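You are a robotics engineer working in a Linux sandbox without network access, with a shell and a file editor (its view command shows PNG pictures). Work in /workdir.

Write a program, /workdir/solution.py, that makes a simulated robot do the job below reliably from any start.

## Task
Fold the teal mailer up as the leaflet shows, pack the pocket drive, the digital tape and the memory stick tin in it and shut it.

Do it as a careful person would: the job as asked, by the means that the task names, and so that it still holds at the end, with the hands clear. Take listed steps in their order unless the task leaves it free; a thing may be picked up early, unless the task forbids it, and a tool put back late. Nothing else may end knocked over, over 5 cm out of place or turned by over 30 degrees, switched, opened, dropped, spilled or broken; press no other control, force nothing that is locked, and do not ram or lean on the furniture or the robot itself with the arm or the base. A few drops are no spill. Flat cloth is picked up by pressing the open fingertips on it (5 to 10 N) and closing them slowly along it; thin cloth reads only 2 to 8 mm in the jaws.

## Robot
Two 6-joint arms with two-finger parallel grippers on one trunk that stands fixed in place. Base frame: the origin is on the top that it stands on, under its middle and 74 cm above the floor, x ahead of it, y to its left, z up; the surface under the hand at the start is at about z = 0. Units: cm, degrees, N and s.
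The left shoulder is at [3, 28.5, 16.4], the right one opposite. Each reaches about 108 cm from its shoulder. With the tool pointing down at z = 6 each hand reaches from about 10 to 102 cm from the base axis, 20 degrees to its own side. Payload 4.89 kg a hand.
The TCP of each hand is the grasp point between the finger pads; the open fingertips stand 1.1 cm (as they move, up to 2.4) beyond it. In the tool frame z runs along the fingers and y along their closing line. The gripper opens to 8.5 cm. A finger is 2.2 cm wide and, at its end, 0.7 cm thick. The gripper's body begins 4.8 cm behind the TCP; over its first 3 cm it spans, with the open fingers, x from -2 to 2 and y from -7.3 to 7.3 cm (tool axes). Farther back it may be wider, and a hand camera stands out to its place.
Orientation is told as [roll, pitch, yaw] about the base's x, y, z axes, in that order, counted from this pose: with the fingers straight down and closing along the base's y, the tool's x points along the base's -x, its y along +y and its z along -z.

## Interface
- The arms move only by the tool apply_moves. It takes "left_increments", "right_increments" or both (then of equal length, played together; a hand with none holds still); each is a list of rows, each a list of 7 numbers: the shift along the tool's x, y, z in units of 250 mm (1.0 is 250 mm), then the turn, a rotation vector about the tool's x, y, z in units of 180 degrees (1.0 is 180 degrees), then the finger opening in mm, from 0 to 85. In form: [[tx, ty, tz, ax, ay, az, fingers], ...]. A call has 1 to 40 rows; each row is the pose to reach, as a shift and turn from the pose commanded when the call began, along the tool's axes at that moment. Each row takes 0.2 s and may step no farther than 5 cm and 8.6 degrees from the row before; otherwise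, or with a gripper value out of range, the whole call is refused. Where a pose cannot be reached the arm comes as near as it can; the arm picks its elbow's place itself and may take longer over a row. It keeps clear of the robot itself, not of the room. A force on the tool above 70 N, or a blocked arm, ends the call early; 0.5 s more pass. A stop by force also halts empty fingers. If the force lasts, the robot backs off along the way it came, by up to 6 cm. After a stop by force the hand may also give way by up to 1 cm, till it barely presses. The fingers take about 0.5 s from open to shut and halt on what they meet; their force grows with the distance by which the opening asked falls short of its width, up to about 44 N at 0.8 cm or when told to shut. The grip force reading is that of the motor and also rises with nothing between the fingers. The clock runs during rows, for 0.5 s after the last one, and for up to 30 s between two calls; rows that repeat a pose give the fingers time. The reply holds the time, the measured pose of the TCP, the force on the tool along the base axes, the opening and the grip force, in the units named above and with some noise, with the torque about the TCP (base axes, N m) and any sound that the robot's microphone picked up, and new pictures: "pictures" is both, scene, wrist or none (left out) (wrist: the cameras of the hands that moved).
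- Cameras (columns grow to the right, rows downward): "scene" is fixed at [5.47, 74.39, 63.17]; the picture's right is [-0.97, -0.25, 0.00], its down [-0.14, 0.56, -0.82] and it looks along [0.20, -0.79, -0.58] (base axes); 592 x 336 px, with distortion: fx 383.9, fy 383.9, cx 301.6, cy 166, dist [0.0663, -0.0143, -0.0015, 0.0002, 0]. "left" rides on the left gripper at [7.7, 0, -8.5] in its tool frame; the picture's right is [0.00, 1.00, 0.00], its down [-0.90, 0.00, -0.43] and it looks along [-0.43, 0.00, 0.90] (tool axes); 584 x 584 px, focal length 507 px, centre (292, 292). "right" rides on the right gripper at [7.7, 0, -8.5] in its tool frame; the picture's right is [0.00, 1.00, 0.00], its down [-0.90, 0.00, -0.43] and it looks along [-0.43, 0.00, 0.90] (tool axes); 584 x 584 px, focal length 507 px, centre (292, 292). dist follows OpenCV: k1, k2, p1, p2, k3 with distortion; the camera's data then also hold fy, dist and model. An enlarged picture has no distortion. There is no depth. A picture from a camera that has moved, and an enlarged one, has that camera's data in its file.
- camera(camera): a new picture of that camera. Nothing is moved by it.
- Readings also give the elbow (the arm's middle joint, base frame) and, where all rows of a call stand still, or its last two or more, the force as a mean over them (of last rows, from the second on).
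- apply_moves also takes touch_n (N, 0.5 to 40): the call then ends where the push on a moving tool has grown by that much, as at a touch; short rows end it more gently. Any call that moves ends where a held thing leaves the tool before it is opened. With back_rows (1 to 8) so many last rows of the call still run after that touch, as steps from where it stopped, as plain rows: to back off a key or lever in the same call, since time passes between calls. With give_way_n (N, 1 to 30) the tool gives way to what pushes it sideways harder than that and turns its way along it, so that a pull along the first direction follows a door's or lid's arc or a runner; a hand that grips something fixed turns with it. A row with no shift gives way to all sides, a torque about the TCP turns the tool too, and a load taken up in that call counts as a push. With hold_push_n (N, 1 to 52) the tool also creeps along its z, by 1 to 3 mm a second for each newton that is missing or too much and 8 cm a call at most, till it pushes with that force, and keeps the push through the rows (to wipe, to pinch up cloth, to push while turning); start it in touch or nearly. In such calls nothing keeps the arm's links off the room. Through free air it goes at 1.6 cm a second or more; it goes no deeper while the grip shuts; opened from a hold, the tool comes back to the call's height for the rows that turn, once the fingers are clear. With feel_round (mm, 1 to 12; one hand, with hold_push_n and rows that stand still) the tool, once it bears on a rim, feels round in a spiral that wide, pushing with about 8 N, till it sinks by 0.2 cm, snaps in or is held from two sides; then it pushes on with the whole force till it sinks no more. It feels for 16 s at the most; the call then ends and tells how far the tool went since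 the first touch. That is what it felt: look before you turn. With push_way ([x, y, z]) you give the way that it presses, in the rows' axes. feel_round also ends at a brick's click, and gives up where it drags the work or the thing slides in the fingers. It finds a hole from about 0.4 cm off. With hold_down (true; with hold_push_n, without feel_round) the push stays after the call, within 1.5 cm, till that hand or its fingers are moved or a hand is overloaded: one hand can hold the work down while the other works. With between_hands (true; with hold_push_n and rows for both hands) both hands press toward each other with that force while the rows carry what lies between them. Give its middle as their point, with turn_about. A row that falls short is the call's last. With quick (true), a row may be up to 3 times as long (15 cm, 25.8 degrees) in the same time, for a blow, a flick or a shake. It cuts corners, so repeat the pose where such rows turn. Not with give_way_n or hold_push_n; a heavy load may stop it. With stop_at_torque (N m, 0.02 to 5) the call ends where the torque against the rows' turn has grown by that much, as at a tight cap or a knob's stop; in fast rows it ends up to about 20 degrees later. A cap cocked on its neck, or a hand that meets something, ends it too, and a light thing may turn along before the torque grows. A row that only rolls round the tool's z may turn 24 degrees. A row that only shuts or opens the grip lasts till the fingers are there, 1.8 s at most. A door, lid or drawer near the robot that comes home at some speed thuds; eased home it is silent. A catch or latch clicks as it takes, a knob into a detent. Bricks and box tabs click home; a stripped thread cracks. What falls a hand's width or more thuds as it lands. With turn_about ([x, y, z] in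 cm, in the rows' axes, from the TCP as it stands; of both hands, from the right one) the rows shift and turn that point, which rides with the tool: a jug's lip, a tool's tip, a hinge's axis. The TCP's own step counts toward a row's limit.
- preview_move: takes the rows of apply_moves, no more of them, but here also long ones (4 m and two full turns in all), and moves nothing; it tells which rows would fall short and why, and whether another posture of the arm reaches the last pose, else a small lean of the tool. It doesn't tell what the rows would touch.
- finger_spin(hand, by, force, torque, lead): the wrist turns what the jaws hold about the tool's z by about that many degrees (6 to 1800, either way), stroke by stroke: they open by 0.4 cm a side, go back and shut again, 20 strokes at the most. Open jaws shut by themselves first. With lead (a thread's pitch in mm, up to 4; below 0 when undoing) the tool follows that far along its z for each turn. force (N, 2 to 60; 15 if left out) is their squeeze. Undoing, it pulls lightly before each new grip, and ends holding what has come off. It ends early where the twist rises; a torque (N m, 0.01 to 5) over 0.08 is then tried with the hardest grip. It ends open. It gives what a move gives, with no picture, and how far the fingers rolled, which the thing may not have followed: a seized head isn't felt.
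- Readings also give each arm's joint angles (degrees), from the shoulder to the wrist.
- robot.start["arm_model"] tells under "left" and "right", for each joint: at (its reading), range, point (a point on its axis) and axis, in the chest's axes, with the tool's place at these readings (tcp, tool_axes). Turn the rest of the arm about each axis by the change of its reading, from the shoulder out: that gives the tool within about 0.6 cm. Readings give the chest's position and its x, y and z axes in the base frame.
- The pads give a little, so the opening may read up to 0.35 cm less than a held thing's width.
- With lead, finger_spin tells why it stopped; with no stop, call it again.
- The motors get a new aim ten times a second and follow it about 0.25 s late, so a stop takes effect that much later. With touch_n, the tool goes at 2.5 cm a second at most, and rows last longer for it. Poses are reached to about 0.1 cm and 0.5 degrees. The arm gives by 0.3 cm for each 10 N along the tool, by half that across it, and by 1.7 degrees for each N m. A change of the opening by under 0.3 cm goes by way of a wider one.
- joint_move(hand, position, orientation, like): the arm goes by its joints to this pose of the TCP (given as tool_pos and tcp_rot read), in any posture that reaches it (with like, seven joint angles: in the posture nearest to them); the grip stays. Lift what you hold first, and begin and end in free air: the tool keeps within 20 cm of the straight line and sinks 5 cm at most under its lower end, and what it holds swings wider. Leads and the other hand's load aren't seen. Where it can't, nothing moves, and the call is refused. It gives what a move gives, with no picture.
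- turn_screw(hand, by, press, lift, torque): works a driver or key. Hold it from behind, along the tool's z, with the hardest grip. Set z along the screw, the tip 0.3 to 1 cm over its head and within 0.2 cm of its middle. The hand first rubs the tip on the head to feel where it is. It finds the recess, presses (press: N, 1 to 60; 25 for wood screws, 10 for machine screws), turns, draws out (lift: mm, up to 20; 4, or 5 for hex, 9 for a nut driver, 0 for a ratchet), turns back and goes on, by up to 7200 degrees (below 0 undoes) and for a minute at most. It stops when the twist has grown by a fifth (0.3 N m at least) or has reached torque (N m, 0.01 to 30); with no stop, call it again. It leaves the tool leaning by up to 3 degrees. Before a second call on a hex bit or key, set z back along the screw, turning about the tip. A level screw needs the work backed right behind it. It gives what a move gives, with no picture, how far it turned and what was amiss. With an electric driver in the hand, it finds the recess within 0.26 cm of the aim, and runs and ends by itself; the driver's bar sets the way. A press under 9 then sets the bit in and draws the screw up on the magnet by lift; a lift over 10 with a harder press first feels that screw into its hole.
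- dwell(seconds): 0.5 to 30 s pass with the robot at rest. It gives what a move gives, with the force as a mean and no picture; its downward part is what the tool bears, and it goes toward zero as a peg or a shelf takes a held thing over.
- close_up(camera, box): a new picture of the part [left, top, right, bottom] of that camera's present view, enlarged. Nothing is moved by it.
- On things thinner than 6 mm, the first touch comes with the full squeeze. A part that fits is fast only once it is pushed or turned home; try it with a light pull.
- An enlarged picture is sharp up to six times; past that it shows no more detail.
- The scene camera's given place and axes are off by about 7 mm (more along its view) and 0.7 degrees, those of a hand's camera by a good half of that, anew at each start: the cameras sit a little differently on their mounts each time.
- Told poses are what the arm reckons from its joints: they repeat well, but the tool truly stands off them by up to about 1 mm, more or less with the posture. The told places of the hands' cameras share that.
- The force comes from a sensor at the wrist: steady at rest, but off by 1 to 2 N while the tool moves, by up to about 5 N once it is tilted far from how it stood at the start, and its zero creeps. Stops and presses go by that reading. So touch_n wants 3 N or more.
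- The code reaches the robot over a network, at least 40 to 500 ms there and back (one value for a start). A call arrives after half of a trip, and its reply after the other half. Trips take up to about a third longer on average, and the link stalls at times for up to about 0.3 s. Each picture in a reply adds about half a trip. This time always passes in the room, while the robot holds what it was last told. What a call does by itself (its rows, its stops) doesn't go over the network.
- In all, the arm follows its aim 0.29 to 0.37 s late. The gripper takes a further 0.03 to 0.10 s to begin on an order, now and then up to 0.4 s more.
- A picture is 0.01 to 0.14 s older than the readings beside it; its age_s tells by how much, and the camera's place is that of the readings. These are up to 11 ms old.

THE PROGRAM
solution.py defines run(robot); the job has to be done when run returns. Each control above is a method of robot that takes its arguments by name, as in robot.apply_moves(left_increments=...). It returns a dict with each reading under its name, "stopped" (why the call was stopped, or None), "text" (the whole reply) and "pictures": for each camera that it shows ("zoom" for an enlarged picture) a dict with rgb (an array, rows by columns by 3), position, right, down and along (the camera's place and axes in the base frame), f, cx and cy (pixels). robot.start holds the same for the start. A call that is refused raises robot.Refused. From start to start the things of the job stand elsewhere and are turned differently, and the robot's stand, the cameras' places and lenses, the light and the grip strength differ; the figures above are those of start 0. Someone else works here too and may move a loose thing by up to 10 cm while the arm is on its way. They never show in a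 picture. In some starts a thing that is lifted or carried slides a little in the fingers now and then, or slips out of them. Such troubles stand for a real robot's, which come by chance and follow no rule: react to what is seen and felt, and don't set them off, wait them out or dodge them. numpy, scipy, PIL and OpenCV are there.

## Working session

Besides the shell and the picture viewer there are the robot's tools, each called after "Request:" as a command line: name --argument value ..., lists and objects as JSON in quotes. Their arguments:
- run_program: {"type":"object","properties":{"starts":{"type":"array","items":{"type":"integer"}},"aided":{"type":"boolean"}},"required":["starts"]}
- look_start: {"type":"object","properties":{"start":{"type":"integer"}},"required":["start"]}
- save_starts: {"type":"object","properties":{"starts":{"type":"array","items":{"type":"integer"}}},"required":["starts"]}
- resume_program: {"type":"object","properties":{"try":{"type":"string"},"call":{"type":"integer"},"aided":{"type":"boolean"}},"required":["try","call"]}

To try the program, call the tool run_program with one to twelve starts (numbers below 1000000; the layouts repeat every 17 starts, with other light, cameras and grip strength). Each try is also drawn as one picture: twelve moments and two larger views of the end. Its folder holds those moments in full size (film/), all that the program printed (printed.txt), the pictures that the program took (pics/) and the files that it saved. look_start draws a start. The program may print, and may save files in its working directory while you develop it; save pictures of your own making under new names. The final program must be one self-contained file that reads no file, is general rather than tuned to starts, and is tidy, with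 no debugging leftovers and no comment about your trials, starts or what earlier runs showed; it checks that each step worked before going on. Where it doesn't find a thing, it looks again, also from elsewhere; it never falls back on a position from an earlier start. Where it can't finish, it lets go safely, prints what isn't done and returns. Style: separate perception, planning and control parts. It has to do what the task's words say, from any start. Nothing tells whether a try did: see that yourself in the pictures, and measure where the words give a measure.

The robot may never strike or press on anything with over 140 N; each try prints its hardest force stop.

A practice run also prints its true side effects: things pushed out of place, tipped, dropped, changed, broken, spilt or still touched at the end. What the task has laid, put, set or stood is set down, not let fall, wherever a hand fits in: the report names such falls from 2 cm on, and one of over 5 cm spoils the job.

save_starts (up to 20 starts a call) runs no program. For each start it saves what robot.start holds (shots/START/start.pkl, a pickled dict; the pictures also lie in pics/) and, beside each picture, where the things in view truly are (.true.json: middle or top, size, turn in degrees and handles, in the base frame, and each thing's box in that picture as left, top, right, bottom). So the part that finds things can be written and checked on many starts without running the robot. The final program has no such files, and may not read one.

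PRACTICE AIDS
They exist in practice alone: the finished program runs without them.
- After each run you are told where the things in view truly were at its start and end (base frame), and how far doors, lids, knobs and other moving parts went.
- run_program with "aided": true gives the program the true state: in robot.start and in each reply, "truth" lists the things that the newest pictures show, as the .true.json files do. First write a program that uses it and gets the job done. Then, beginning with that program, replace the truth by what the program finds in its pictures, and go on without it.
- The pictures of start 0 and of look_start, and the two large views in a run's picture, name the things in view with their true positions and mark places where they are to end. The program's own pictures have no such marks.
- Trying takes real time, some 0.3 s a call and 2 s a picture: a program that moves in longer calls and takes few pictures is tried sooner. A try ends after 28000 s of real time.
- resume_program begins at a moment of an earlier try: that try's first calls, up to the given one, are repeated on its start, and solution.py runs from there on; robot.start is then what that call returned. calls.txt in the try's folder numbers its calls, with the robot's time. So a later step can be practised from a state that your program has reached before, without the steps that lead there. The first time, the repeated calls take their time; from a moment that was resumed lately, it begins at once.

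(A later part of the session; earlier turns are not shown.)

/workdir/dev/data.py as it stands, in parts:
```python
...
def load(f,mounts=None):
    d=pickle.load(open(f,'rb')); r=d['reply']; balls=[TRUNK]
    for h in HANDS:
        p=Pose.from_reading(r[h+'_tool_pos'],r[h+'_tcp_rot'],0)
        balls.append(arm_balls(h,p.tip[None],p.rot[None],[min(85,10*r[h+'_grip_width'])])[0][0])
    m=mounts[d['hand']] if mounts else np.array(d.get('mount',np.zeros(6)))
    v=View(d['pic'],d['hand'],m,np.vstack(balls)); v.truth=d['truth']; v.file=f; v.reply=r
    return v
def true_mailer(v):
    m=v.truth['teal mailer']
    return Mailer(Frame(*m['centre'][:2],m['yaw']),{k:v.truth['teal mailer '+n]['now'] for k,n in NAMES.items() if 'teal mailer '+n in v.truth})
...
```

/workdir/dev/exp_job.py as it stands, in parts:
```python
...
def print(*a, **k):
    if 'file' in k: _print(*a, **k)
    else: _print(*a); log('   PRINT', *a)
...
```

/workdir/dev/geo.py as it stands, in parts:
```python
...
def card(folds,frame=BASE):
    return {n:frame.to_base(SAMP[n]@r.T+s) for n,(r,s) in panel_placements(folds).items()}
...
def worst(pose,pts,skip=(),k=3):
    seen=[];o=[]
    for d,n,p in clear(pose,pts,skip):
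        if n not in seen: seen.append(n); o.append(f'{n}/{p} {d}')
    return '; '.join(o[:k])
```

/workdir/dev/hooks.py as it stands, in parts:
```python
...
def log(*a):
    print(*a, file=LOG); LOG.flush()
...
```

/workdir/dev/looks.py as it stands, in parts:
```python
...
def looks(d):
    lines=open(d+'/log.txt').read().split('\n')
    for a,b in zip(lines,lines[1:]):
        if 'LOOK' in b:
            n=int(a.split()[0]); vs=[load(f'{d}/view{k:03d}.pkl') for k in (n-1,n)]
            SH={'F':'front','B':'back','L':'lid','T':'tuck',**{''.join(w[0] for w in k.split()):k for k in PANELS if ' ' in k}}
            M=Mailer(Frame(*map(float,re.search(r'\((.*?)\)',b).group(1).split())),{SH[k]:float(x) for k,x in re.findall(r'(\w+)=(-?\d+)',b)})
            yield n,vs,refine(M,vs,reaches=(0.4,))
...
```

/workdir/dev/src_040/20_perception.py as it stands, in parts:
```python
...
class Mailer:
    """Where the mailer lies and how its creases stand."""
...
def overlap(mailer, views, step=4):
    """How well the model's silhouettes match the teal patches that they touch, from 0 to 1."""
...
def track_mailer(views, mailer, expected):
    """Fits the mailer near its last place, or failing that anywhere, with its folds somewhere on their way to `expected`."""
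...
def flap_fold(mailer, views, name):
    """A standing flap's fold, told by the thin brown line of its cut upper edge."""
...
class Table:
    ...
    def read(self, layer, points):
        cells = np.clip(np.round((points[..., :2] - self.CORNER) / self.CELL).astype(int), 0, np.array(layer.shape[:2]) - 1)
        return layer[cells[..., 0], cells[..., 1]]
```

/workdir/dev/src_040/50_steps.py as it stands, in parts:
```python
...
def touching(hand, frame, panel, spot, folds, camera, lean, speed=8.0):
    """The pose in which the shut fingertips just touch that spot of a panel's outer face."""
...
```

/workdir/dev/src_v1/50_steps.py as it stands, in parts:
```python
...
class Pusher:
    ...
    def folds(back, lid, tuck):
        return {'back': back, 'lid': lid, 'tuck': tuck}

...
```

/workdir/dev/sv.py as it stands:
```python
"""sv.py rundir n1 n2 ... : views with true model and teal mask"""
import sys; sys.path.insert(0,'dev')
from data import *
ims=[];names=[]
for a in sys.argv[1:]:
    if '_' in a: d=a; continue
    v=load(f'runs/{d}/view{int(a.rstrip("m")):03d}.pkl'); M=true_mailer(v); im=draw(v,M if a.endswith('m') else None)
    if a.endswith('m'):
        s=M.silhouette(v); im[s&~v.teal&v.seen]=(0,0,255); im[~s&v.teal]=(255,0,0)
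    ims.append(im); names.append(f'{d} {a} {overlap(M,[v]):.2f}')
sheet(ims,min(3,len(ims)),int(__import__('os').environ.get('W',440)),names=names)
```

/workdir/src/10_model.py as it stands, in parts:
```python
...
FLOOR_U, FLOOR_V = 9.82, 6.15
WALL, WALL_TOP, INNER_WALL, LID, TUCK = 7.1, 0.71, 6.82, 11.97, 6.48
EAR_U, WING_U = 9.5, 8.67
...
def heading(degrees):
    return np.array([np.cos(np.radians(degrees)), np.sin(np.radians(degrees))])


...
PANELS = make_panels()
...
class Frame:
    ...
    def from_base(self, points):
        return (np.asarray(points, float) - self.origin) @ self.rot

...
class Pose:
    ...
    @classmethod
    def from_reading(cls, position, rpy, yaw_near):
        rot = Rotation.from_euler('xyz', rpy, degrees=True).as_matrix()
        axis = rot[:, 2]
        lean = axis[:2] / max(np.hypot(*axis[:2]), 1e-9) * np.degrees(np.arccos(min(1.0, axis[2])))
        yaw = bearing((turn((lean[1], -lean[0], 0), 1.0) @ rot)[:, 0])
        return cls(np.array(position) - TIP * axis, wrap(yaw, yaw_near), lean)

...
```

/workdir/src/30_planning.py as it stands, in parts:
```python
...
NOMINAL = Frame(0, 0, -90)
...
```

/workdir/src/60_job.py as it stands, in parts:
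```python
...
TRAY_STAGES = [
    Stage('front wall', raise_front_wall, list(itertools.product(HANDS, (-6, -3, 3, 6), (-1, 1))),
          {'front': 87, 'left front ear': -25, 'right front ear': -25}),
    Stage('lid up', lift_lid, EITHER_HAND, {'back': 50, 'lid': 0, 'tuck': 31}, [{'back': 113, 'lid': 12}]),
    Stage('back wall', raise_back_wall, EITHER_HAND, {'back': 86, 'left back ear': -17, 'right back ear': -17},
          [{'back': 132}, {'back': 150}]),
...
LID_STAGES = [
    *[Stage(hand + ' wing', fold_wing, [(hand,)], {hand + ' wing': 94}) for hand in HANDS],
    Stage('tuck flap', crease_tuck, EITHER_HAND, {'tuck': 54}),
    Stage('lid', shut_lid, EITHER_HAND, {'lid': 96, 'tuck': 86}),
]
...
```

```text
truly, at the end (base frame, cm): teal mailer middle [34.2, -11.6, 0.2], turned -77.0 degrees; pocket drive middle [34.7, -11.4, 1.1], turned -167.0 degrees; teal mailer inside top [34.5, -11.5, 0.3], turned -77.0 degrees; digital tape middle [35.1, -11.4, 2.7], turned -167.0 degrees; memory stick tin middle [35.0, -11.3, 4.4], turned -167.0 degrees; teal mailer tuck flap middle [38.9, -10.6, 22.1], turned to 24.7 degrees (shut 90.0, open 0.0); teal mailer right lid wing middle [42.6, -21.4, 13.3], turned to 0.9 degrees (shut 90.0, open 0.0); teal mailer left lid wing middle [35.8, -2.9, 13.3], turned to 101.5 degrees (shut 90.0, open 0.0); teal mailer lid middle [40.1, -10.3, 13.2], turned to -1.4 degrees (shut 90.0, open 0.0); teal mailer right wall top middle [36.3, -20.9, 7.3], turned to 80.5 degrees (shut 90.0, open 0.0); teal mailer left wall top middle [32.0, -2.3, 7.3], turned to 88.4 degrees (shut 90.0, open 0.0); teal mailer right inner wall middle [36.2, -20.5, 3.9], turned to 98.8 degrees (shut 90.0, open 0.0); teal mailer right outer wall middle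 [36.3, -21.2, 3.7], turned to 89.7 degrees (shut 90.0, open 0.0); teal mailer right front ear middle [33.0, -21.7, 3.6], turned to 89.6 degrees (shut 90.0, open 0.0); teal mailer left outer wall middle [32.0, -2.0, 3.7], turned to 89.6 degrees (shut 90.0, open 0.0); teal mailer left inner wall middle [32.1, -2.7, 3.8], turned to 91.0 degrees (shut 90.0, open 0.0)
truly, parts that move: teal mailer left lid wing turns from 90 (shut) to 0 (open) degrees: 0 at the start, 0 to 169.2 on the way, 101.5 at the end; teal mailer tuck flap turns from 90 (shut) to 0 (open) degrees: -0 at the start, -0 to 67.1 on the way, 24.7 at the end; teal mailer lid turns from 90 (shut) to 0 (open) degrees: -0 at the start, -4 to 6.3 on the way, -1.4 at the end; teal mailer left back ear turns from 90 (shut) to 0 (open) degrees: 0 at the start, -39.4 to 142.9 on the way, 89.6 at the end; teal mailer back wall turns from 90 (shut) to 0 (open) degrees: -0 at the start, -0 to 151.3 on the way, 90.8 at the end; teal mailer right lid wing turns from 90 (shut) to 0 (open) degrees: 0 at the start, 0 to 1.1 on the way, 0.9 at the end; teal mailer left outer wall turns from 90 (shut) to 0 (open) degrees: 0 at the start, 0 to 90.4 on the way, 89.6 at the end; teal mailer left wall top turns from 90 (shut) to 0 (open) degrees: 0 at the start, -0.8 to 91.3 on the way, 88.4 at the end
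Trying to pack the pocket drive: a hand could not get where it had to go.
Trying to pack the pocket drive: the mailer has moved.
Trying to fold the left wing: the crease "left wing" stands at -1 degrees, not 94.
Trying to fold the left wing: the crease "left wing" stands at -1 degrees, not 94.
Trying to fold the left wing: the crease "left wing" stands at 2 degrees, not 94.
Trying to fold the left wing: the crease "left wing" stands at 2 degrees, not 94.
Not done: fold the left wing, fold the right wing, fold the tuck flap, fold the lid.

start 132: the program ran to its end; ended at 650 s after 263 calls; force stops 1, the hardest at 74 N; side effects: none; picture: runs/040_start132/film.png
truly, at the start (base frame, cm): teal mailer middle [17.7, 6.3, 0.2], turned 133.0 degrees; pocket drive middle [53.3, -15.2, 1.3], turned 125.0 degrees; teal mailer inside top [17.4, 6.0, 0.3], turned 133.0 degrees; digital tape middle [46.3, -20.2, 1.3], turned 125.0 degrees; memory stick tin middle [39.5, -25.0, 1.4], turned 125.0 degrees; outgoing tray middle [46.3, -20.2, 0.5], turned 125.0 degrees; orange t-shirt middle [30.7, -48.3, 3.9], its own corners (two of the hem, then the upper outer ends) [[24.8, -42.5, 0.7], [31.8, -46.2, 0.6], [25.5, -56.7, 0.6], [30.8, -38.7, 0.8]], the middle of its top edge [34.3, -58.2, 0.7], 17% lying open; shirt basket middle [29.4, -48.4, 3.0], turned 140.0 degrees; teal mailer left front ear middle [33.0, 3.8, 0.2], turned to -0.0 degrees (shut 90.0, open 0.0); teal mailer left inner wall middle [32.0, -9.2, 0.2], turned to 0.0 degrees (shut 90.0, open 0.0); teal mailer left wall top middle [29.4, -6.4, 0.2], turned to 0.0 degrees (shut 90.0, open 0.0)
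truly, at the end (base frame, cm): teal mailer middle [32.1, 11.3, 0.2], turned -87.0 degrees; pocket drive middle [53.3, -15.2, 1.3], turned 125.0 degrees; teal mailer inside top [32.5, 11.3, 0.3], turned -87.0 degrees; digital tape middle [46.3, -20.2, 1.3], turned 125.0 degrees; memory stick tin middle [39.5, -25.0, 1.4], turned 125.0 degrees; teal mailer right inner wall middle [32.9, -4.7, 5.4], turned to 54.7 degrees (shut 90.0, open 0.0); teal mailer left lid wing middle [38.3, 23.0, 13.3], turned to 0.2 degrees (shut 90.0, open 0.0); teal mailer left front ear middle [28.3, 20.9, 3.6], turned to 85.4 degrees (shut 90.0, open 0.0); teal mailer right front ear middle [29.2, 1.5, 3.6], turned to 87.3 degrees (shut 90.0, open 0.0); teal mailer right lid wing middle [39.3, 0.3, 13.3], turned to 0.8 degrees (shut 90.0, open 0.0); teal mailer left back ear middle [35.2, 21.3, 3.7], turned to 82.6 degrees (shut 90.0, open 0.0); teal mailer right back ear middle [36.1, 1.5, 3.7], turned to 78.9 degrees (shut 90.0, open 0.0); teal mailer right wall top middle [32.9, -5.7, 1.9], turned to 43.4 degrees (shut 90.0, open 0.0); teal mailer right outer wall middle [32.8, -2.0, 0.9], turned to 11.5 degrees (shut 90.0, open 0.0); teal mailer lid middle [38.8, 11.6, 13.2], turned to -1.2 degrees (shut 90.0, open 0.0); teal mailer front wall middle [26.0, 11.0, 3.7], turned to 89.9 degrees (shut 90.0, open 0.0)
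truly, parts that move: teal mailer left front ear turns from 90 (shut) to 0 (open) degrees: -0 at the start, -59.3 to 148.4 on the way, 85.4 at the end; teal mailer left inner wall turns from 90 (shut) to 0 (open) degrees: 0 at the start, -0.3 to 0.7 on the way, 0.4 at the end; teal mailer left wall top turns from 90 (shut) to 0 (open) degrees: 0 at the start, -0.7 to 0 on the way, -0.1 at the end; teal mailer front wall turns from 90 (shut) to 0 (open) degrees: 0 at the start, 0 to 157 on the way, 89.9 at the end; teal mailer left back ear turns from 90 (shut) to 0 (open) degrees: 0 at the start, -38.2 to 144.2 on the way, 82.6 at the end; teal mailer right front ear turns from 90 (shut) to 0 (open) degrees: -0 at the start, -59.3 to 151.1 on the way, 87.3 at the end; teal mailer left outer wall turns from 90 (shut) to 0 (open) degrees: 0 at the start, 0 to 0.7 on the way, 0 at the end; teal mailer left lid wing turns from 90 (shut) to 0 (open) degrees: 0 at the start, 0 to 0.3 on the way, 0.2 at the end
Trying to fold the right side wall: a hand met something hard.
Trying to fold the right side wall: the side wall is not between the fingers.
Trying to fold the right side wall: the side wall is not between the fingers.
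Trying to fold the right side wall: the side wall is not between the fingers.
Not done: fold the right side wall, fold the left side wall, pack the pocket drive, pack the digital tape, pack the memory stick tin, fold the left wing, fold the right wing, fold the tuck flap, fold the lid.
```

```bash
cd /workdir; cat dev/lg.sh; grep -n "^==" runs/040_start43/log.txt | tail -9; awk '/== 11 /{c++} c==1' runs/040_start43/log.txt | cut -c1-230 | head -30
```

```text
#!/bin/bash
# lg.sh RUNDIR from to : calls in that range
cd /workdir; awk -v a=$2 -v b=${3:-9999} '{ if ($1 ~ /^[0-9]+$/) n=$1; if (n>=a && n<=b) print }' runs/$1/log.txt | grep -v "^[0-9]* picture<.*| $\|^  File\|^    " | sed -e 's/<<module>//; s/ g0.00//g; s/: the force on the tool changed[^|]*/ /; s/ f(0 0 0)//g; s/ ([a-z]* hand)//; s/  */ /g' | cut -c1-${W:-200}
243:== 8 pack the pocket drive call 204 t 509.5
256:== 8 pack the pocket drive call 213 t 529.0
301:== 8 pack the pocket drive call 250 t 598.1
349:== 9 pack the digital tape call 288 t 694.9
372:== 10 pack the memory stick tin call 306 t 736.3
395:== 11 fold the left wing call 324 t 777.4
414:== 11 fold the left wing call 338 t 810.0
433:== 11 fold the left wing call 352 t 842.5
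452:== 11 fold the left wing call 366 t 875.3
== 11 fold the left wing call 324 t 777.4
   ROOM ['left'] 2.2
325 travel<hold_side 782.9 R(9.3 -4.4 9.52) g2.81 f(0 1 0)  | 
326 picture<view None | 
327 hold_side<fold_wing 785.8 R(9.6 -2.7 4.10) g0.95 f(0 2 0)  | M[33.4, -11.7, 0.2] y-73 t0 drive[34.1, -11.4, 1.1] y-162 t0 tape[34.4, -11.3, 2.7] y-163 t0 tin[34.4, -11.3, 4.4] y-162 t0
328 travel<fold_wing 788.7 L(-18.4 9.8 12.46) g0.00 f(0 0 1)  | tin[34.4, -11.3, 4.4] y-163 t0
329 fold_wing<fold 794.0 L(-4.4 4.1 12.94) g0.00 f(-1 -1 -2) rf(-1 2 0)  | M[33.6, -11.7, 0.2] y-74 t0 L=-4 li=91 lw=165 drive[34.2, -11.4, 1.1] y-163 t0 tape[34.6, -11.4, 2.7] y-164 t0 tin[34.6, -11.3, 4.4] y-163 t0
330 wait<fold_wing 798.3 lf(-1 -1 -2) rf(0 3 0)  | 
331 fold_wing<fold 801.4 L(-18.2 -1.3 12.58) g0.00 f(0 1 -1)  | M[33.5, -11.7, 0.2] y-73 t0 B=91 lw=96 tape[34.5, -11.4, 2.7] y-163 t0 tin[34.5, -11.3, 4.4] y-163 t0
332 fold_wing<fold 803.6 R(15.5 -5.3 10.56) g2.81 f(-1 2 0)  | drive[34.1, -11.4, 1.1] y-163 t0 tape[34.5, -11.3, 2.7] y-163 t0
333 travel<views_from 807.8 L(-22.6 7.1 41.97) g8.51 f(0 -1 0) R(15.7 -4.6 42.05) g8.51 f(-1 1 0)  | L=-1
334 picture<view None | 
335 picture<view None | 
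   LOOK (33.8 -11.6 -75) err (-0.02 0.30) -1.6 ag 0.91 F=89 lfe=85 rfe=84 B=91 L=-0 T=25 lbe=84 rbe=85 ro=90 rt=91 ri=90 lo=90 lt=90 li=90 lw=95 0.4s
   PRINT Trying to fold the left wing: the crease "left wing" stands at -1 degrees, not 94.
336 travel<views_from 810.0 L(-22.6 7.2 41.96) g8.51 f(0 -1 0) R(15.7 -4.5 42.06) g8.51 f(-1 1 -1)  | 
337 picture<view None | 
338 picture<view None | 
   LOOK (33.7 -11.6 -74) err (-0.01 0.21) -1.5 ag 0.93 F=90 lfe=85 rfe=84 B=90 L=0 T=24 lbe=84 rbe=85 ro=90 rt=90 ri=90 lo=90 lt=91 li=90 lw=95 0.5s
```

```bash
cd /workdir; cat dev/looks.py; W=520 python dev/sv.py 040_start43 334 335
```

```text
import sys; sys.path.insert(0,'dev')
from data import *
import re
def looks(d):
    lines=open(d+'/log.txt').read().split('\n')
    for a,b in zip(lines,lines[1:]):
        if 'LOOK' in b:
            n=int(a.split()[0]); vs=[load(f'{d}/view{k:03d}.pkl') for k in (n-1,n)]
            SH={'F':'front','B':'back','L':'lid','T':'tuck',**{''.join(w[0] for w in k.split()):k for k in PANELS if ' ' in k}}
            M=Mailer(Frame(*map(float,re.search(r'\((.*?)\)',b).group(1).split())),{SH[k]:float(x) for k,x in re.findall(r'(\w+)=(-?\d+)',b)})
            yield n,vs,refine(M,vs,reaches=(0.4,))
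if __name__=='__main__':
  for s in (17,18,19,20,27):
    for n,vs,M in looks(f'runs/037_start{s}'):
        T=true_mailer(vs[0])
        if M.folds.get('back',0)>70 and 'right outer' not in M.folds:
            print(s,n,' | '.join('%.0f: %d %.2f'%(T.folds.get(k,999),*flap_fold(M,vs,k)) for k in PANELS if 'ear' in k or 'wing' in k or k=='tuck'))
```

View /workdir/tmp/v.png

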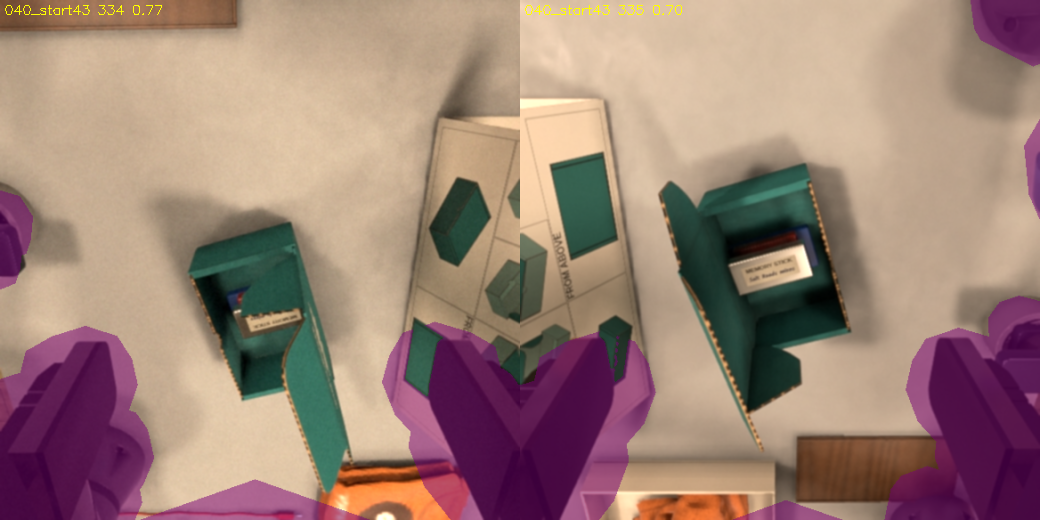

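```bash
cd /workdir; cat > dev/chk.py <<'EOF'
"""fold checks on all looks of a run: just before and after each ear / wing stage"""
import sys; sys.path.insert(0,'dev')
from looks import *
ALL=TRAY_STAGES+LID_STAGES
for d in sorted(glob.glob(f'runs/{sys.argv[1]}_*')):
    out=[]
    for n,vs,M in looks(d):
        T=true_mailer(vs[0]).folds
        if T.get('left inner',0)>70 and T.get('tuck',0)<45 and T.get('lid',0)<30:
            base={}
            for st in TRAY_STAGES: base.update(st.folds)
            for w in ('left wing','right wing'):
                if w=='right wing' and T['left wing']<50: continue
                if w=='left wing' and T['right wing']>50: continue
                b=dict(base,**({'left wing':94} if w=='right wing' else {}))
                m=track_mailer(vs,Mailer(M.frame,b),{w:94}); out.append('%s %.0f:%.0f/%d'%(w[0],T[w],m.folds[w],flap_fold(m,vs,w)))
        elif T.get('back',0)>70 and T.get('right outer',0)<5 and T.get('right inner',0)<5 and len(sys.argv)>2:
            out.append(' '.join('%.0f:%d'%(T[k],flap_fold(M,vs,k)) for k in PANELS if 'ear' in k and abs(T[k]-flap_fold(M,vs,k))>7))
    print(d[-7:],' | '.join(out))
EOF
python dev/chk.py 040 e
```

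```text
tart132  |  |  | 
start28 -16:-4 | -16:2 |  |  | l 0:-1/5 | l 0:-0/5 | l 0:-1/5 | l 0:-1/5 | l 95:95/101 | r 1:93/-28 | r 94:94/95
start29 -20:-7 |  |  |  | l 0:94/-13 | l 0:94/-13 | l 0:96/-13 | l 0:93/-13 | l 0:92/-10 | l 0:94/-10 | l 0:92/110 | l 0:95/-10 | l 97:96/101 | r 1:95/-7 | l 97:97/101 | r 1:96/-16 | l 101:101/8 | r 1:96/-4 | l 101:100/8 | r 1:96/-1 | l 101:101/8 | r 1:94/-7 | l 101:101/8 | r 1:94/-7 | l 103:102/110 | r 1:95/-4 | l 103:103/5 | r 1:96/-1 | r 97:95/98
start31  |  | -19:62 |  | l 0:-1/-1 | l 0:-1/-1 | l 0:-1/-1 | l 0:-1/-1 | l 96:95/95 | r 1:93/95 | r 96:95/98
start32 -16:-7 | -16:-1 | -16:62 |  |  | l 0:94/-1 | l 0:93/-1 | l 0:93/113 | l 0:93/-1 | l 96:95/98 | r 1:95/2 | r 97:95/98
start33 -17:-10 -17:59 |  |  |  | l 0:-2/-4 | l 0:-1/-4 | l 0:-1/-4 | l 0:-2/-4 | l 98:99/101 | r 1:97/2 | r 93:93/92
start38 -17:8 | -17:-1 |  |  | l 0:-0/-1 | l 0:-0/-1 | l 0:-0/-1 | l 0:-0/-1 | l 96:96/98 | r 1:91/92 | r 95:94/98
start39 -17:-10 | -17:-1 | -17:62 |  | l 0:93/-1 | l 0:94/-1 | l 0:93/-1 | l 0:93/-1 | l 0:93/-1 | l 0:93/-1 | l 0:93/-1 | l 0:93/-1 | l 0:93/2 | l 96:95/107 | r 1:97/14 | r 97:97/101
start42 -20:68 |  | -20:62 |  | l 0:90/-1 | l 0:91/-1 | l 0:91/-1 | l 0:91/-1 | l 34:96/137 | l 34:94/35 | l 95:94/95 | r 1:89/5 | l 94:95/95 | r 1:99/104 | l 94:94/137 | r 13:94/14 | r 96:95/101
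start43 -16:23 -16:-37 |  |  |  | l 0:-3/-13 | l 0:-0/-7 | l 0:-1/-10 | l 0:92/-13 | l 0:92/-13 | l 0:94/-28 | l 0:94/-28 | l 0:97/113 | l 0:93/-28 | l 96:96/-1 | r 1:93/2 | l 96:96/-1 | r 1:92/2 | l 100:100/-1 | r 1:96/-1 | l 100:100/-1 | r 1:95/-1 | l 101:101/2 | r 1:94/-1 | l 101:101/2 | r 1:95/-1 | l 102:102/2 | r 1:98/-1
```

```bash
cd /workdir; python - <<'EOF'
import re
s=open('dev/chk.py').read()
s=s.replace("flap_fold(m,vs,w)","max(range(0,131,5),key=lambda f:overlap(Mailer(m.frame,{**m.folds,w:f}),vs,2))").replace("'%s %.0f:%.0f/%d'%(w[0],T[w],m.folds[w],","'%s %.0f:%d'%(w[0],T[w],")
open('dev/chk2.py','w').write(s)
EOF
python dev/chk2.py 040; python dev/chk2.py 038
```

```text
tart132 
start28 l 0:0 | l 0:0 | l 0:0 | l 0:0 | l 95:100 | r 1:5 | r 94:95
start29 l 0:0 | l 0:0 | l 0:0 | l 0:5 | l 0:5 | l 0:0 | l 0:0 | l 0:0 | l 97:100 | r 1:0 | l 97:100 | r 1:0 | l 101:105 | r 1:0 | l 101:105 | r 1:0 | l 101:105 | r 1:0 | l 101:105 | r 1:0 | l 103:105 | r 1:0 | l 103:105 | r 1:0 | r 97:30
start31 l 0:0 | l 0:0 | l 0:0 | l 0:0 | l 96:95 | r 1:5 | r 96:95
start32 l 0:0 | l 0:0 | l 0:0 | l 0:0 | l 96:95 | r 1:0 | r 97:15
start33 l 0:0 | l 0:0 | l 0:0 | l 0:0 | l 98:30 | r 1:0 | r 93:95
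start38 l 0:0 | l 0:0 | l 0:0 | l 0:0 | l 96:100 | r 1:0 | r 95:100
start39 l 0:0 | l 0:0 | l 0:0 | l 0:0 | l 0:0 | l 0:0 | l 0:0 | l 0:0 | l 0:0 | l 96:95 | r 1:10 | r 97:130
start42 l 0:0 | l 0:0 | l 0:0 | l 0:0 | l 34:45 | l 34:20 | l 95:95 | r 1:0 | l 94:95 | r 1:5 | l 94:100 | r 13:115 | r 96:125
start43 l 0:0 | l 0:0 | l 0:0 | l 0:0 | l 0:0 | l 0:0 | l 0:0 | l 0:0 | l 0:0 | l 96:100 | r 1:5 | l 96:100 | r 1:5 | l 100:105 | r 1:0 | l 100:105 | r 1:0 | l 101:105 | r 1:0 | l 101:105 | r 1:0 | l 102:105 | r 1:0
tart115 l 0:0 | l 0:0 | l 0:0 | l 0:0 | l 0:0 | l 0:0
start21 l 0:0 | l 0:0 | l 0:0 | l 0:0 | l 0:0
start22 
start23 l 0:0 | l 0:0 | l 0:0 | l 0:0 | l 0:0 | l 0:0 | l 0:0 | l 0:0 | l 100:105 | r 0:0 | r 101:105 | r 101:130 | r 101:130
start25 
start26 l 0:0 | l 0:0 | l 0:0 | l 0:0
```

```bash
cd /workdir; awk '/== 11 /{c++} c>=1' runs/040_start42/log.txt | sed -e 's/drive\[.*//; s/tape\[.*//; s/tin\[.*//' | grep -v picture | cut -c1-200 | head -52
```

```text
== 11 fold the left wing call 277 t 763.3
   ROOM ['left'] 2.0
278 travel<hold_side 769.8 R(9.6 -4.8 9.48) g2.85 f(1 0 0)  | 
280 hold_side<fold_wing 773.4 R(9.5 -3.4 3.93) g0.97 f(0 -1 0)  | M[40.1, -11.9, 0.2] y-79 t0 
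281 travel<fold_wing 776.8 L(-18.5 9.6 12.48) g0.00 f(-2 -2 -4)  | 
282 fold_wing<fold 781.6 L(-10.1 3.1 13.43) g0.00 f(-6 3 -3) rf(6 -4 1) stopped in row 19 (right hand): the held thing left the tool; the commanded pose is now the measured one | M[39.7, -12.8, 0.6] y
283 wait<fold_wing 786.2 lf(-6 2 -3) rf(6 -3 1)  | M[39.7, -12.7, 0.6] y-77 t2 
284 fold_wing<fold 787.7 L(-9.6 3.3 13.88) g0.00 f(-6 2 -2) rf(6 -4 2) stopped in row 4 (right hand): the held thing left the tool; the commanded pose is now the measured one | M[39.9, -13.5, 0.7] y-7
285 fold_wing<fold 790.1 lf(-2 -1 -2) R(10.7 -3.7 10.51) g2.81 f(1 -1 1)  | M[39.4, -16.8, 0.2] y-81 t0 L=7 lt=94 ri=96 lw=38 
286 travel<views_from 794.8 L(-28.2 5.4 41.96) g8.50 f(-1 -1 0) R(10.6 -1.1 41.98) g8.50 f(-1 0 1)  | B=91 lw=34
   LOOK (39.4 -16.9 -82) err (0.07 -0.00) -0.5 ag 0.72 F=91 lfe=86 rfe=85 B=90 L=2 T=31 lbe=85 rbe=86 ro=89 rt=90 ri=90 lo=89 lt=90 li=90 lw=98 2.0s
   PRINT Trying to fold the left wing: the crease "left wing" stands at 140 degrees, not 94.
289 travel<views_from 799.8 L(-28.4 4.5 41.97) g8.50 f(-1 0 0) R(11.0 -1.7 42.04) g8.50 f(1 1 0)  | 
   LOOK (39.4 -16.9 -81) err (0.10 -0.02) -0.2 ag 0.90 F=91 lfe=85 rfe=86 B=90 L=9 T=25 lbe=83 rbe=86 ro=89 rt=91 ri=90 lo=89 lt=90 li=90 lw=94 1.4s
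== 11 fold the left wing call 291 t 799.8
   ROOM ['left'] 2.7
292 travel<hold_side 807.2 R(9.6 -4.7 9.48) g2.85 f(1 0 1)  | 
294 hold_side<fold_wing 810.9 R(9.6 -3.2 3.93) g0.97 f(0 0 1)  | M[39.4, -16.9, 0.2] y-81 t0 
295 travel<fold_wing 814.2 L(-18.6 9.8 12.55) g0.00 f(-2 -2 -4)  | 
296 fold_wing<fold 820.4 L(-4.9 3.5 12.92) g0.00 f(-1 -3 0) rf(2 1 0)  | M[39.9, -17.0, 0.2] y-84 t0 L=1 T=29 lw=162 
297 wait<fold_wing 825.0 lf(-1 -2 0)  | 
298 fold_wing<fold 828.4 L(-18.4 -1.9 12.56) g0.00 f(-1 -1 -4)  | M[39.7, -17.0, 0.2] y-82 t0 L=5 lw=95 
299 fold_wing<fold 830.9 lf(-1 -1 -4) R(15.4 -5.6 10.48) g2.81 f(1 0 0)  | M[39.6, -17.0, 0.2] y-82 t0 rt=82
300 travel<views_from 835.7 L(-28.7 3.8 41.99) g8.50 f(-1 -1 0) R(10.9 -1.8 41.98) g8.50 f(0 0 0)  | 
   LOOK (39.6 -17.0 -82) err (0.03 0.03) -0.2 ag 0.98 F=91 lfe=86 rfe=86 B=91 L=5 T=28 lbe=86 rbe=86 ro=89 rt=91 ri=90 lo=89 lt=90 li=90 lw=94 0.6s
== 12 fold the right wing call 302 t 835.7
   PLAN right wing left (29.5 -12.0 -78) 5.9s
303 travel<take_handle 847.0 L(-4.0 -6.7 8.97) g4.60 f(-1 -1 0)  | 
305 take_handle<slide_by_handle 851.4 L(-3.8 -6.2 1.27) g0.31 f(-2 -1 3)  | M[39.7, -16.7, 0.2] y-82 t0 
306 slide_by_handle<make_room 855.6 L(-3.8 -6.1 1.25) g0.31 f(-2 0 4)  | M[29.5, -11.8, 0.2] y-78 t0 
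307 slide_by_handle<make_room 857.9 L(-3.5 -7.4 11.04) g3.00 f(-1 -1 0)  | M[30.5, -11.6, 0.2] y-81 t0 
308 travel<views_from 861.7 L(-23.5 2.7 42.04) g8.50 f(-1 -1 0) R(16.2 -3.5 42.01) g8.50 f(1 1 1)  | 
   LOOK (30.5 -11.7 -81) err (0.08 -0.04) 0.1 ag 0.93 F=90 lfe=85 rfe=85 B=90 L=6 T=27 lbe=86 rbe=85 ro=90 rt=90 ri=90 lo=89 lt=90 li=90 lw=94 0.6s
   ROOM ['right'] 2.6
311 travel<hold_side 868.8 L(-9.3 -4.7 9.51) g2.81 f(-1 0 0)  | 
313 hold_side<fold_wing 872.3 L(-9.5 -3.3 4.04) g0.97 f(-2 0 0)  | M[30.6, -11.8, 0.2] y-81 t0 
314 travel<fold_wing 875.9 R(18.2 9.7 12.55) g0.00 f(-3 1 2)  | 
315 fold_wing<fold 880.9 lf(-4 -3 2) R(8.4 4.3 14.52) g0.00 f(2 2 2) stops so far: 1, the hardest at 78 N stopped in row 20 (right hand): the force on the tool passed its limit at 78 N (the readings a
   PRINT Trying to fold the right wing: a hand met something hard.
316 knead<withdraw 882.3 lf(-3 -3 1) R(8.4 4.3 14.52) g0.00 f(2 2 1) stops so far: 1, the hardest at 78 N | M[29.2, -11.1, 0.2] y-86 t0 T=28 
317 knead<withdraw 883.6 lf(-1 -2 1) R(8.3 4.3 15.45) g0.00 f(1 2 0) stops so far: 1, the hardest at 78 N | L=21 
318 knead<withdraw 885.0 lf(-1 -2 2) R(8.4 4.3 15.49) g0.00 f(0 1 0) stops so far: 1, the hardest at 78 N | 
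319 knead<withdraw 886.3 lf(-1 -2 2) R(8.4 4.2 16.46) g0.00 f(0 1 0) stops so far: 1, the hardest at 78 N | L=19
320 knead<withdraw 887.7 R(11.8 0.3 17.53) g0.00 f(0 0 0) stops so far: 1, the hardest at 78 N | M[29.8, -10.9, 0.2] y-83 t0 L=9 
321 knead<withdraw 889.0 L(-9.4 -3.0 3.91) g2.81 f(-1 -1 2) stops so far: 1, the hardest at 78 N | 
322 knead<withdraw 890.6 L(-9.4 -3.0 5.90) g6.04 f(-1 0 0) stops so far: 1, the hardest at 78 N | 
323 knead<withdraw 891.9 L(-9.4 -3.0 5.92) g6.04 f(0 0 0) stops so far: 1, the hardest at 78 N | 
324 knead<withdraw 893.7 L(-9.4 -3.0 10.65) g6.04 f(0 0 -1) stops so far: 1, the hardest at 78 N | 
325 knead<withdraw 895.0 L(-12.2 -6.2 11.67) g6.01 f(0 0 0) stops so far: 1, the hardest at 78 N | 
326 travel<views_from 900.2 L(-22.5 3.5 41.95) g8.50 f(-1 -1 0) R(16.7 -1.8 42.01) g8.46 f(0 0 0) stops so far: 1, the hardest at 78 N | ri=86
   LOOK (29.8 -11.0 -83) err (0.13 0.02) 0.1 ag 0.95 F=90 lfe=85 rfe=85 B=91 L=9 T=27 lbe=85 rbe=87 ro=90 rt=90 ri=90 lo=89 lt=90 li=90 lw=93 rw=91 0.7s
== 12 fold the right wing call 328 t 900.2
```

```bash
cd /workdir; grep -E "^(282|284|315|316|33[0-9]) " runs/040_start42/log.txt | sed -e 's/drive\[.*//' | grep -v picture | cut -c1-420; ls runs/040_start42/pics | grep -E "^(28[12]|31[45])" ; ls runs/040_start42/pics | wc -l; ls runs/040_start42/pics | tail -3; cat dev/zv.py; cat dev/geo.py
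```

```text
282 fold_wing<fold 781.6 L(-10.1 3.1 13.43) g0.00 f(-6 3 -3) rf(6 -4 1) stopped in row 19 (right hand): the held thing left the tool; the commanded pose is now the measured one | M[39.7, -12.8, 0.6] y-77 t2 li=86 ri=95 lw=49 
284 fold_wing<fold 787.7 L(-9.6 3.3 13.88) g0.00 f(-6 2 -2) rf(6 -4 2) stopped in row 4 (right hand): the held thing left the tool; the commanded pose is now the measured one | M[39.9, -13.5, 0.7] y-79 t3 rt=84 lw=62 
315 fold_wing<fold 880.9 lf(-4 -3 2) R(8.4 4.3 14.52) g0.00 f(2 2 2) stops so far: 1, the hardest at 78 N stopped in row 20 (right hand): the force on the tool passed its limit at 78 N (the readings are from after th | M[29.3, -11.1, 0.2] y-86 t1 L=22 T=26 lt=92 li=88 rt=94 rw=12 
316 knead<withdraw 882.3 lf(-3 -3 1) R(8.4 4.3 14.52) g0.00 f(2 2 1) stops so far: 1, the hardest at 78 N | M[29.2, -11.1, 0.2] y-86 t0 T=28 
331 hold_side<fold_wing 910.9 L(-9.5 -3.3 3.99) g0.97 f(-1 -1 1) stops so far: 1, the hardest at 78 N | M[29.8, -10.8, 0.2] y-83 t0 
332 travel<fold_wing 914.5 R(18.6 9.8 12.53) g0.00 f(-1 0 2) stops so far: 1, the hardest at 78 N | lt=91 tape[31.2, -9.9, 2.7] y-175 t0
333 fold_wing<fold 920.0 lf(-2 1 1) R(4.8 3.7 13.04) g0.00 f(2 -2 1) stops so far: 1, the hardest at 78 N | M[30.2, -10.6, 0.2] y-81 t0 L=2 T=32 li=90 rw=164 
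334 wait<fold_wing 924.6 lf(-2 1 0) rf(2 -2 2) stops so far: 1, the hardest at 78 N | 
335 fold_wing<fold 928.0 R(18.5 -1.7 12.66) g0.00 f(-2 1 1) stops so far: 1, the hardest at 78 N | M[29.9, -10.7, 0.2] y-82 t0 L=5 rw=96 
336 fold_wing<fold 930.6 L(-15.5 -5.6 10.49) g2.81 f(-1 0 0) stops so far: 1, the hardest at 78 N | tin[29.8, -9.9, 4.4] y178 t0
337 travel<views_from 935.7 L(-22.5 3.1 42.02) g8.50 f(-1 -1 0) R(17.1 -2.5 41.95) g8.46 f(0 0 0) stops so far: 1, the hardest at 78 N | 
281_scene.json
281_scene.png
282_scene.json
282_scene.png
314_scene.json
314_scene.png
315_scene.json
315_scene.png
724
370_left.png
371_right.json
371_right.png
"""zv.py rundir n1 n2 ... : views cropped round the mailer (suffix m: with the true model)"""
import sys,os; sys.path.insert(0,'dev')
from data import *
ims=[];names=[]; R=int(os.environ.get('R',150)); W=int(os.environ.get('W',400))
for a in sys.argv[1:]:
    if '_' in a: d=a; continue
    v=load(f'runs/{d}/view{int(a.rstrip("m")):03d}.pkl'); M=true_mailer(v); v.rgb=np.asarray(pickle.load(open(v.file,'rb'))['pic']['rgb'],'f'); im=draw(v,M if a.endswith('m') else None,1.6)
    c=v.project(M.frame.to_base((0,0,5))).round().astype(int)+400; im=np.pad(im,((400,400),(400,400),(0,0)))[c[1]-R:c[1]+R,c[0]-R:c[0]+R]
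    ims.append(cv2.resize(im,(W,W),interpolation=cv2.INTER_CUBIC)); names.append(f'{d} {a}')
sheet(ims,min(int(os.environ.get('C',3)),len(ims)),W,names=names)
"""Offline clearance between the hand and the card."""
import glob,numpy as np
G={}
for f in sorted(glob.glob('/workdir/src/*.py')): exec(open(f).read(),G)
globals().update(G)
np.set_printoptions(suppress=True,precision=2,linewidth=200)
def _samples(o,step=0.4):
    pts=[]
    for a,b in zip(o,np.roll(o,-1,0)):
        n=int(np.linalg.norm(b-a)/step)+1; pts+=[a+(b-a)*k/n for k in range(n)]
    lo,hi=o.min(0),o.max(0)
    for u in np.arange(lo[0],hi[0],step*1.6):
        for v in np.arange(lo[1],hi[1],step*1.6):
            if cv2.pointPolygonTest(o[:,:2].astype('f'),(u,v),False)>0: pts.append((u,v,CARD/2))
    return np.array(pts)
SAMP={n:_samples(p[3]) for n,p in PANELS.items()}
def box(P,lo,hi):
    d=np.maximum(np.array(lo)-P,P-np.array(hi)); return np.linalg.norm(np.maximum(d,0),axis=1)+np.minimum(d.max(1),0)
def link(P,a,b,r,hx):
    a,b=np.array(a),np.array(b); q=P[:,1:]-a; t=np.clip(q@(b-a)/((b-a)@(b-a)),0,1); d=np.stack([np.linalg.norm(q-t[:,None]*(b-a),axis=1)-r,abs(P[:,0])-hx],1)
    return np.linalg.norm(np.maximum(d,0),axis=1)+np.minimum(d.max(1),0)
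def hand_sdf(pose,P):
    """dict part -> distances; coordinates x, |y|, h above the shut tip"""
    Q=(P-pose.tip)@pose.rot; Q[:,2]*=-1; Q[:,1]=abs(Q[:,1])
    g=pose.grip/20; t=TIP-finger_length(pose.grip); k=g/4.25
    kn=(5.6+0.7*np.sin(k*1.5),8.7+2.3*k)
    parts={'pad':box(Q,(-1.1,g-(0.7 if g==0 else 0),t),(1.1,g+0.65,t+3.8)),
     'backing':box(Q,(-0.8,g,t+0.6),(0.8,g+1.25,t+4.6)),
     'links':np.min([link(Q,(g+0.8,t+4.5),(g+2.6,t+4.9),0.6,1.4),link(Q,(g+2.6,t+4.9),kn,0.7,1.4),link(Q,kn,(3.06,10.7),0.75,1.4),link(Q,(g+0.8,t+4.5),(1.3,10.1),0.6,1.95)],0),
     'body':np.min([box(Q,(-2,-3.0,7.2),(2,3.0,12)),box(Q,(-3,-4.0,10),(3,4.0,13)),np.maximum(np.hypot(Q[:,0],Q[:,1])-4,np.maximum(12-Q[:,2],Q[:,2]-33))],0),
     'backbox':box(Q,(-5.3,-1.6,10.7),(0,1.6,14.4)),'camera':box(Q,(0,-1.8,10.5),(9.8,1.8,14.4))}
    return parts
def card(folds,frame=BASE):
    return {n:frame.to_base(SAMP[n]@r.T+s) for n,(r,s) in panel_placements(folds).items()}
def clear(pose,pts,skip=(),only=None):
    """(distance, panel, part) list; pad/backing may touch the panels in skip"""
    out=[]
    for n,P in pts.items():
        if only and n not in only: continue
        for part,d in hand_sdf(pose,P).items():
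            if n in skip and part in('pad','backing'): continue
            out.append((round(d.min()-CARD/2,2),n,part))
    return sorted(out)
def worst(pose,pts,skip=(),k=3):
    seen=[];o=[]
    for d,n,p in clear(pose,pts,skip):
        if n not in seen: seen.append(n); o.append(f'{n}/{p} {d}')
    return '; '.join(o[:k])
```

```bash
cd /workdir; cat > dev/sc.py <<'EOF'
"""sc.py rundir n1 n2 ...: scene pictures cropped round the mailer"""
import sys,os,json,re,glob,cv2,numpy as np
ims=[]; R=int(os.environ.get('R',70)); W=int(os.environ.get('W',400)); C=int(os.environ.get('C',4))
for a in sys.argv[1:]:
    if '_' in a: d='runs/'+a; lines=open(d+'/log.txt').read().split('\n'); continue
    M=None
    for l in lines:
        m=re.search(r' M\[(.*?)\]',l)
        if m: M=[float(x) for x in m.group(1).split(',')]
        if l.startswith(a+' '): break
    j=json.load(open(f'{d}/pics/{int(a):03d}_scene.json')); im=cv2.imread(f'{d}/pics/{int(a):03d}_scene.png')
    P=np.array(M)+(0,0,float(os.environ.get('Z',8)))-j['position']; z=P@j['along']; f=j.get('f',j.get('fx'))
    x,y=int(j['cx']+f*(P@j['right'])/z)+200,int(j['cy']+f*(P@j['down'])/z)+200
    im=np.pad(im,((200,200),(200,200),(0,0)))[y-R:y+R,x-R:x+R]; im=np.clip(cv2.resize(im,(W,W),interpolation=cv2.INTER_CUBIC)*1.3,0,255).astype('u1'); cv2.putText(im,a,(4,14),0,0.5,(0,255,255)); ims.append(im)
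C=min(C,len(ims)); ims+=[ims[0]*0]*(-len(ims)%C)
cv2.imwrite('tmp/v.png',np.vstack([np.hstack(ims[i:i+C]) for i in range(0,len(ims),C)]))
EOF
python dev/sc.py 040_start42 281 282 314 315
cat > /tmp/w.py <<'EOF'
import sys; sys.path.insert(0,'dev')
from geo import *
base={}
for st in TRAY_STAGES: base.update(st.folds)
base.update(back=91,front=90,tuck=27)
hand='right'; s=1; frame=NOMINAL; name='right wing'
def at(fold, speed=8):
    folds = {'back': 89, 'lid': -np.interp(fold, (90, 150), (0, 8)), name: fold}
    lean = (s * np.interp(fold, (0, 90, 160), (35, 30, 10)), -np.interp(fold, (0, 90, 160), (-20, 10, 32)))
    return touching(hand, frame, name, (s * (WING_U + 5.0), FLOOR_V + WALL + 5.3), folds, heading(np.interp(fold, (0, 160), (20, -70))) * (s, 1), lean, speed)
for L in (0,6):
  for f in (-30,0,20,40,60,80,100,120,140,158):
    p=at(f); print(L,f,frame.from_base(p.tip),worst(p,card({**base,'lid':L,name:max(f,0)},frame),(name,)))
EOF
python /tmp/w.py; grep -h "^== 11" -B3 runs/040_start*/log.txt | grep LOOK | cut -c1-110
```

```text
0 -30 [12.51  9.71 12.49] right wing/links 2.06; lid/pad 4.25; right outer/pad 6.56
0 0 [13.67  7.38 12.53] right wing/links 1.04; lid/pad 4.18; right outer/pad 6.42
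0 20 [13.75  5.69 12.56] right wing/links 1.07; lid/pad 3.92; right outer/pad 6.31
0 40 [13.26  4.06 12.59] right wing/links 1.13; lid/pad 3.69; tuck/body 5.86
0 60 [12.25  2.66 12.61] right wing/links 1.22; lid/pad 3.52; tuck/body 4.96
0 80 [10.78  1.66 12.63] right wing/links 1.25; lid/pad 3.43; tuck/backbox 4.07
0 100 [ 9.05  1.35 12.75] right wing/links 1.08; tuck/backbox 2.65; lid/backing 3.2
0 120 [ 7.23  1.81 12.96] right wing/links 0.78; tuck/backbox 1.04; lid/links 2.74
0 140 [ 5.57  2.94 13.05] tuck/backbox 0.06; right wing/links 0.48; lid/pad 1.69
0 158 [ 4.41  4.34 12.92] tuck/backbox -0.58; right wing/links 0.18; lid/pad 0.36
6 -30 [12.51  9.71 12.49] right wing/links 2.98; lid/pad 4.68; right outer/pad 6.56
6 0 [13.67  7.38 12.53] right wing/links 1.51; lid/pad 4.42; right outer/pad 6.42
6 20 [13.75  5.69 12.56] right wing/links 1.6; lid/pad 4.01; right outer/pad 6.31
6 40 [13.26  4.06 12.59] right wing/links 1.72; lid/pad 3.56; tuck/links 5.77
6 60 [12.25  2.66 12.61] right wing/links 1.69; lid/pad 3.15; tuck/links 5.01
6 80 [10.78  1.66 12.63] right wing/links 1.45; lid/pad 2.87; tuck/backbox 3.64
6 100 [ 9.05  1.35 12.75] right wing/links 0.95; tuck/backbox 1.81; lid/backing 2.54
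6 120 [ 7.23  1.81 12.96] right wing/links 0.47; tuck/backbox 0.51; lid/links 1.86
6 140 [ 5.57  2.94 13.05] tuck/backbox -0.4; right wing/links -0.18; lid/links 0.92
6 158 [ 4.41  4.34 12.92] tuck/backbox -1.17; right wing/links -0.41; lid/pad -0.12
   LOOK (37.1 -11.9 -90) err (-0.04 -0.04) -0.0 ag 0.96 F=90 lfe=84 rfe=85 B=85 L=-1 T=27 lbe=82 rbe=84 ro=90 
   LOOK (37.5 -13.4 -79) err (0.03 -0.02) 0.1 ag 0.97 F=90 lfe=86 rfe=87 B=86 L=1 T=23 lbe=84 rbe=86 ro=90 rt=
   LOOK (37.6 -13.2 -80) err (-0.10 0.07) -0.0 ag 0.98 F=90 lfe=86 rfe=86 B=90 L=0 T=24 lbe=86 rbe=86 ro=89 rt
   LOOK (37.7 -12.9 -81) err (-0.01 0.06) -0.5 ag 0.97 F=90 lfe=86 rfe=86 B=90 L=1 T=23 lbe=86 rbe=86 ro=89 rt
   LOOK (37.7 -13.0 -81) err (-0.04 0.03) -0.2 ag 0.98 F=90 lfe=87 rfe=86 B=90 L=1 T=24 lbe=86 rbe=86 ro=89 rt
   LOOK (37.1 -12.0 -90) err (-0.05 -0.00) -0.2 ag 0.98 F=90 lfe=85 rfe=85 B=86 L=-0 T=26 lbe=84 rbe=85 ro=90 
   LOOK (35.7 -10.7 -85) err (0.10 0.04) -0.8 ag 0.97 F=90 lfe=85 rfe=86 B=85 L=3 T=28 lbe=84 rbe=85 ro=90 rt=
   LOOK (39.2 -10.5 -102) err (-0.04 0.26) -0.1 ag 0.92 F=89 lfe=84 rfe=84 B=87 L=-2 T=26 lbe=83 rbe=84 ro=90 
   LOOK (37.2 -12.1 -97) err (-0.02 0.03) -0.8 ag 0.94 F=90 lfe=85 rfe=86 B=85 L=-1 T=25 lbe=84 rbe=84 ro=90 r
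   LOOK (38.1 -23.2 -87) err (0.07 -0.02) -0.4 ag 0.98 F=91 lfe=85 rfe=85 B=85 L=4 T=25 lbe=82 rbe=85 ro=89 rt
   LOOK (40.0 -11.9 -79) err (0.03 -0.04) 0.4 ag 0.98 F=91 lfe=86 rfe=86 B=86 L=0 T=25 lbe=84 rbe=85 ro=89 rt=
   LOOK (39.4 -16.9 -81) err (0.10 -0.02) -0.2 ag 0.90 F=91 lfe=85 rfe=86 B=90 L=9 T=25 lbe=83 rbe=86 ro=89 rt
   LOOK (33.7 -11.8 -73) err (-0.04 0.33) -0.7 ag 0.96 F=89 lfe=83 rfe=84 B=87 L=-2 T=23 lbe=83 rbe=84 ro=90 r
   LOOK (33.7 -11.6 -74) err (-0.01 0.21) -1.5 ag 0.93 F=90 lfe=85 rfe=84 B=90 L=0 T=24 lbe=84 rbe=85 ro=90 rt
   LOOK (34.0 -11.5 -76) err (-0.07 0.19) -1.0 ag 0.90 F=90 lfe=85 rfe=84 B=91 L=-2 T=24 lbe=85 rbe=86 ro=90 r
   LOOK (34.1 -11.5 -77) err (-0.03 0.15) -1.2 ag 0.95 F=90 lfe=84 rfe=84 B=91 L=-1 T=24 lbe=85 rbe=86 ro=90 r
```

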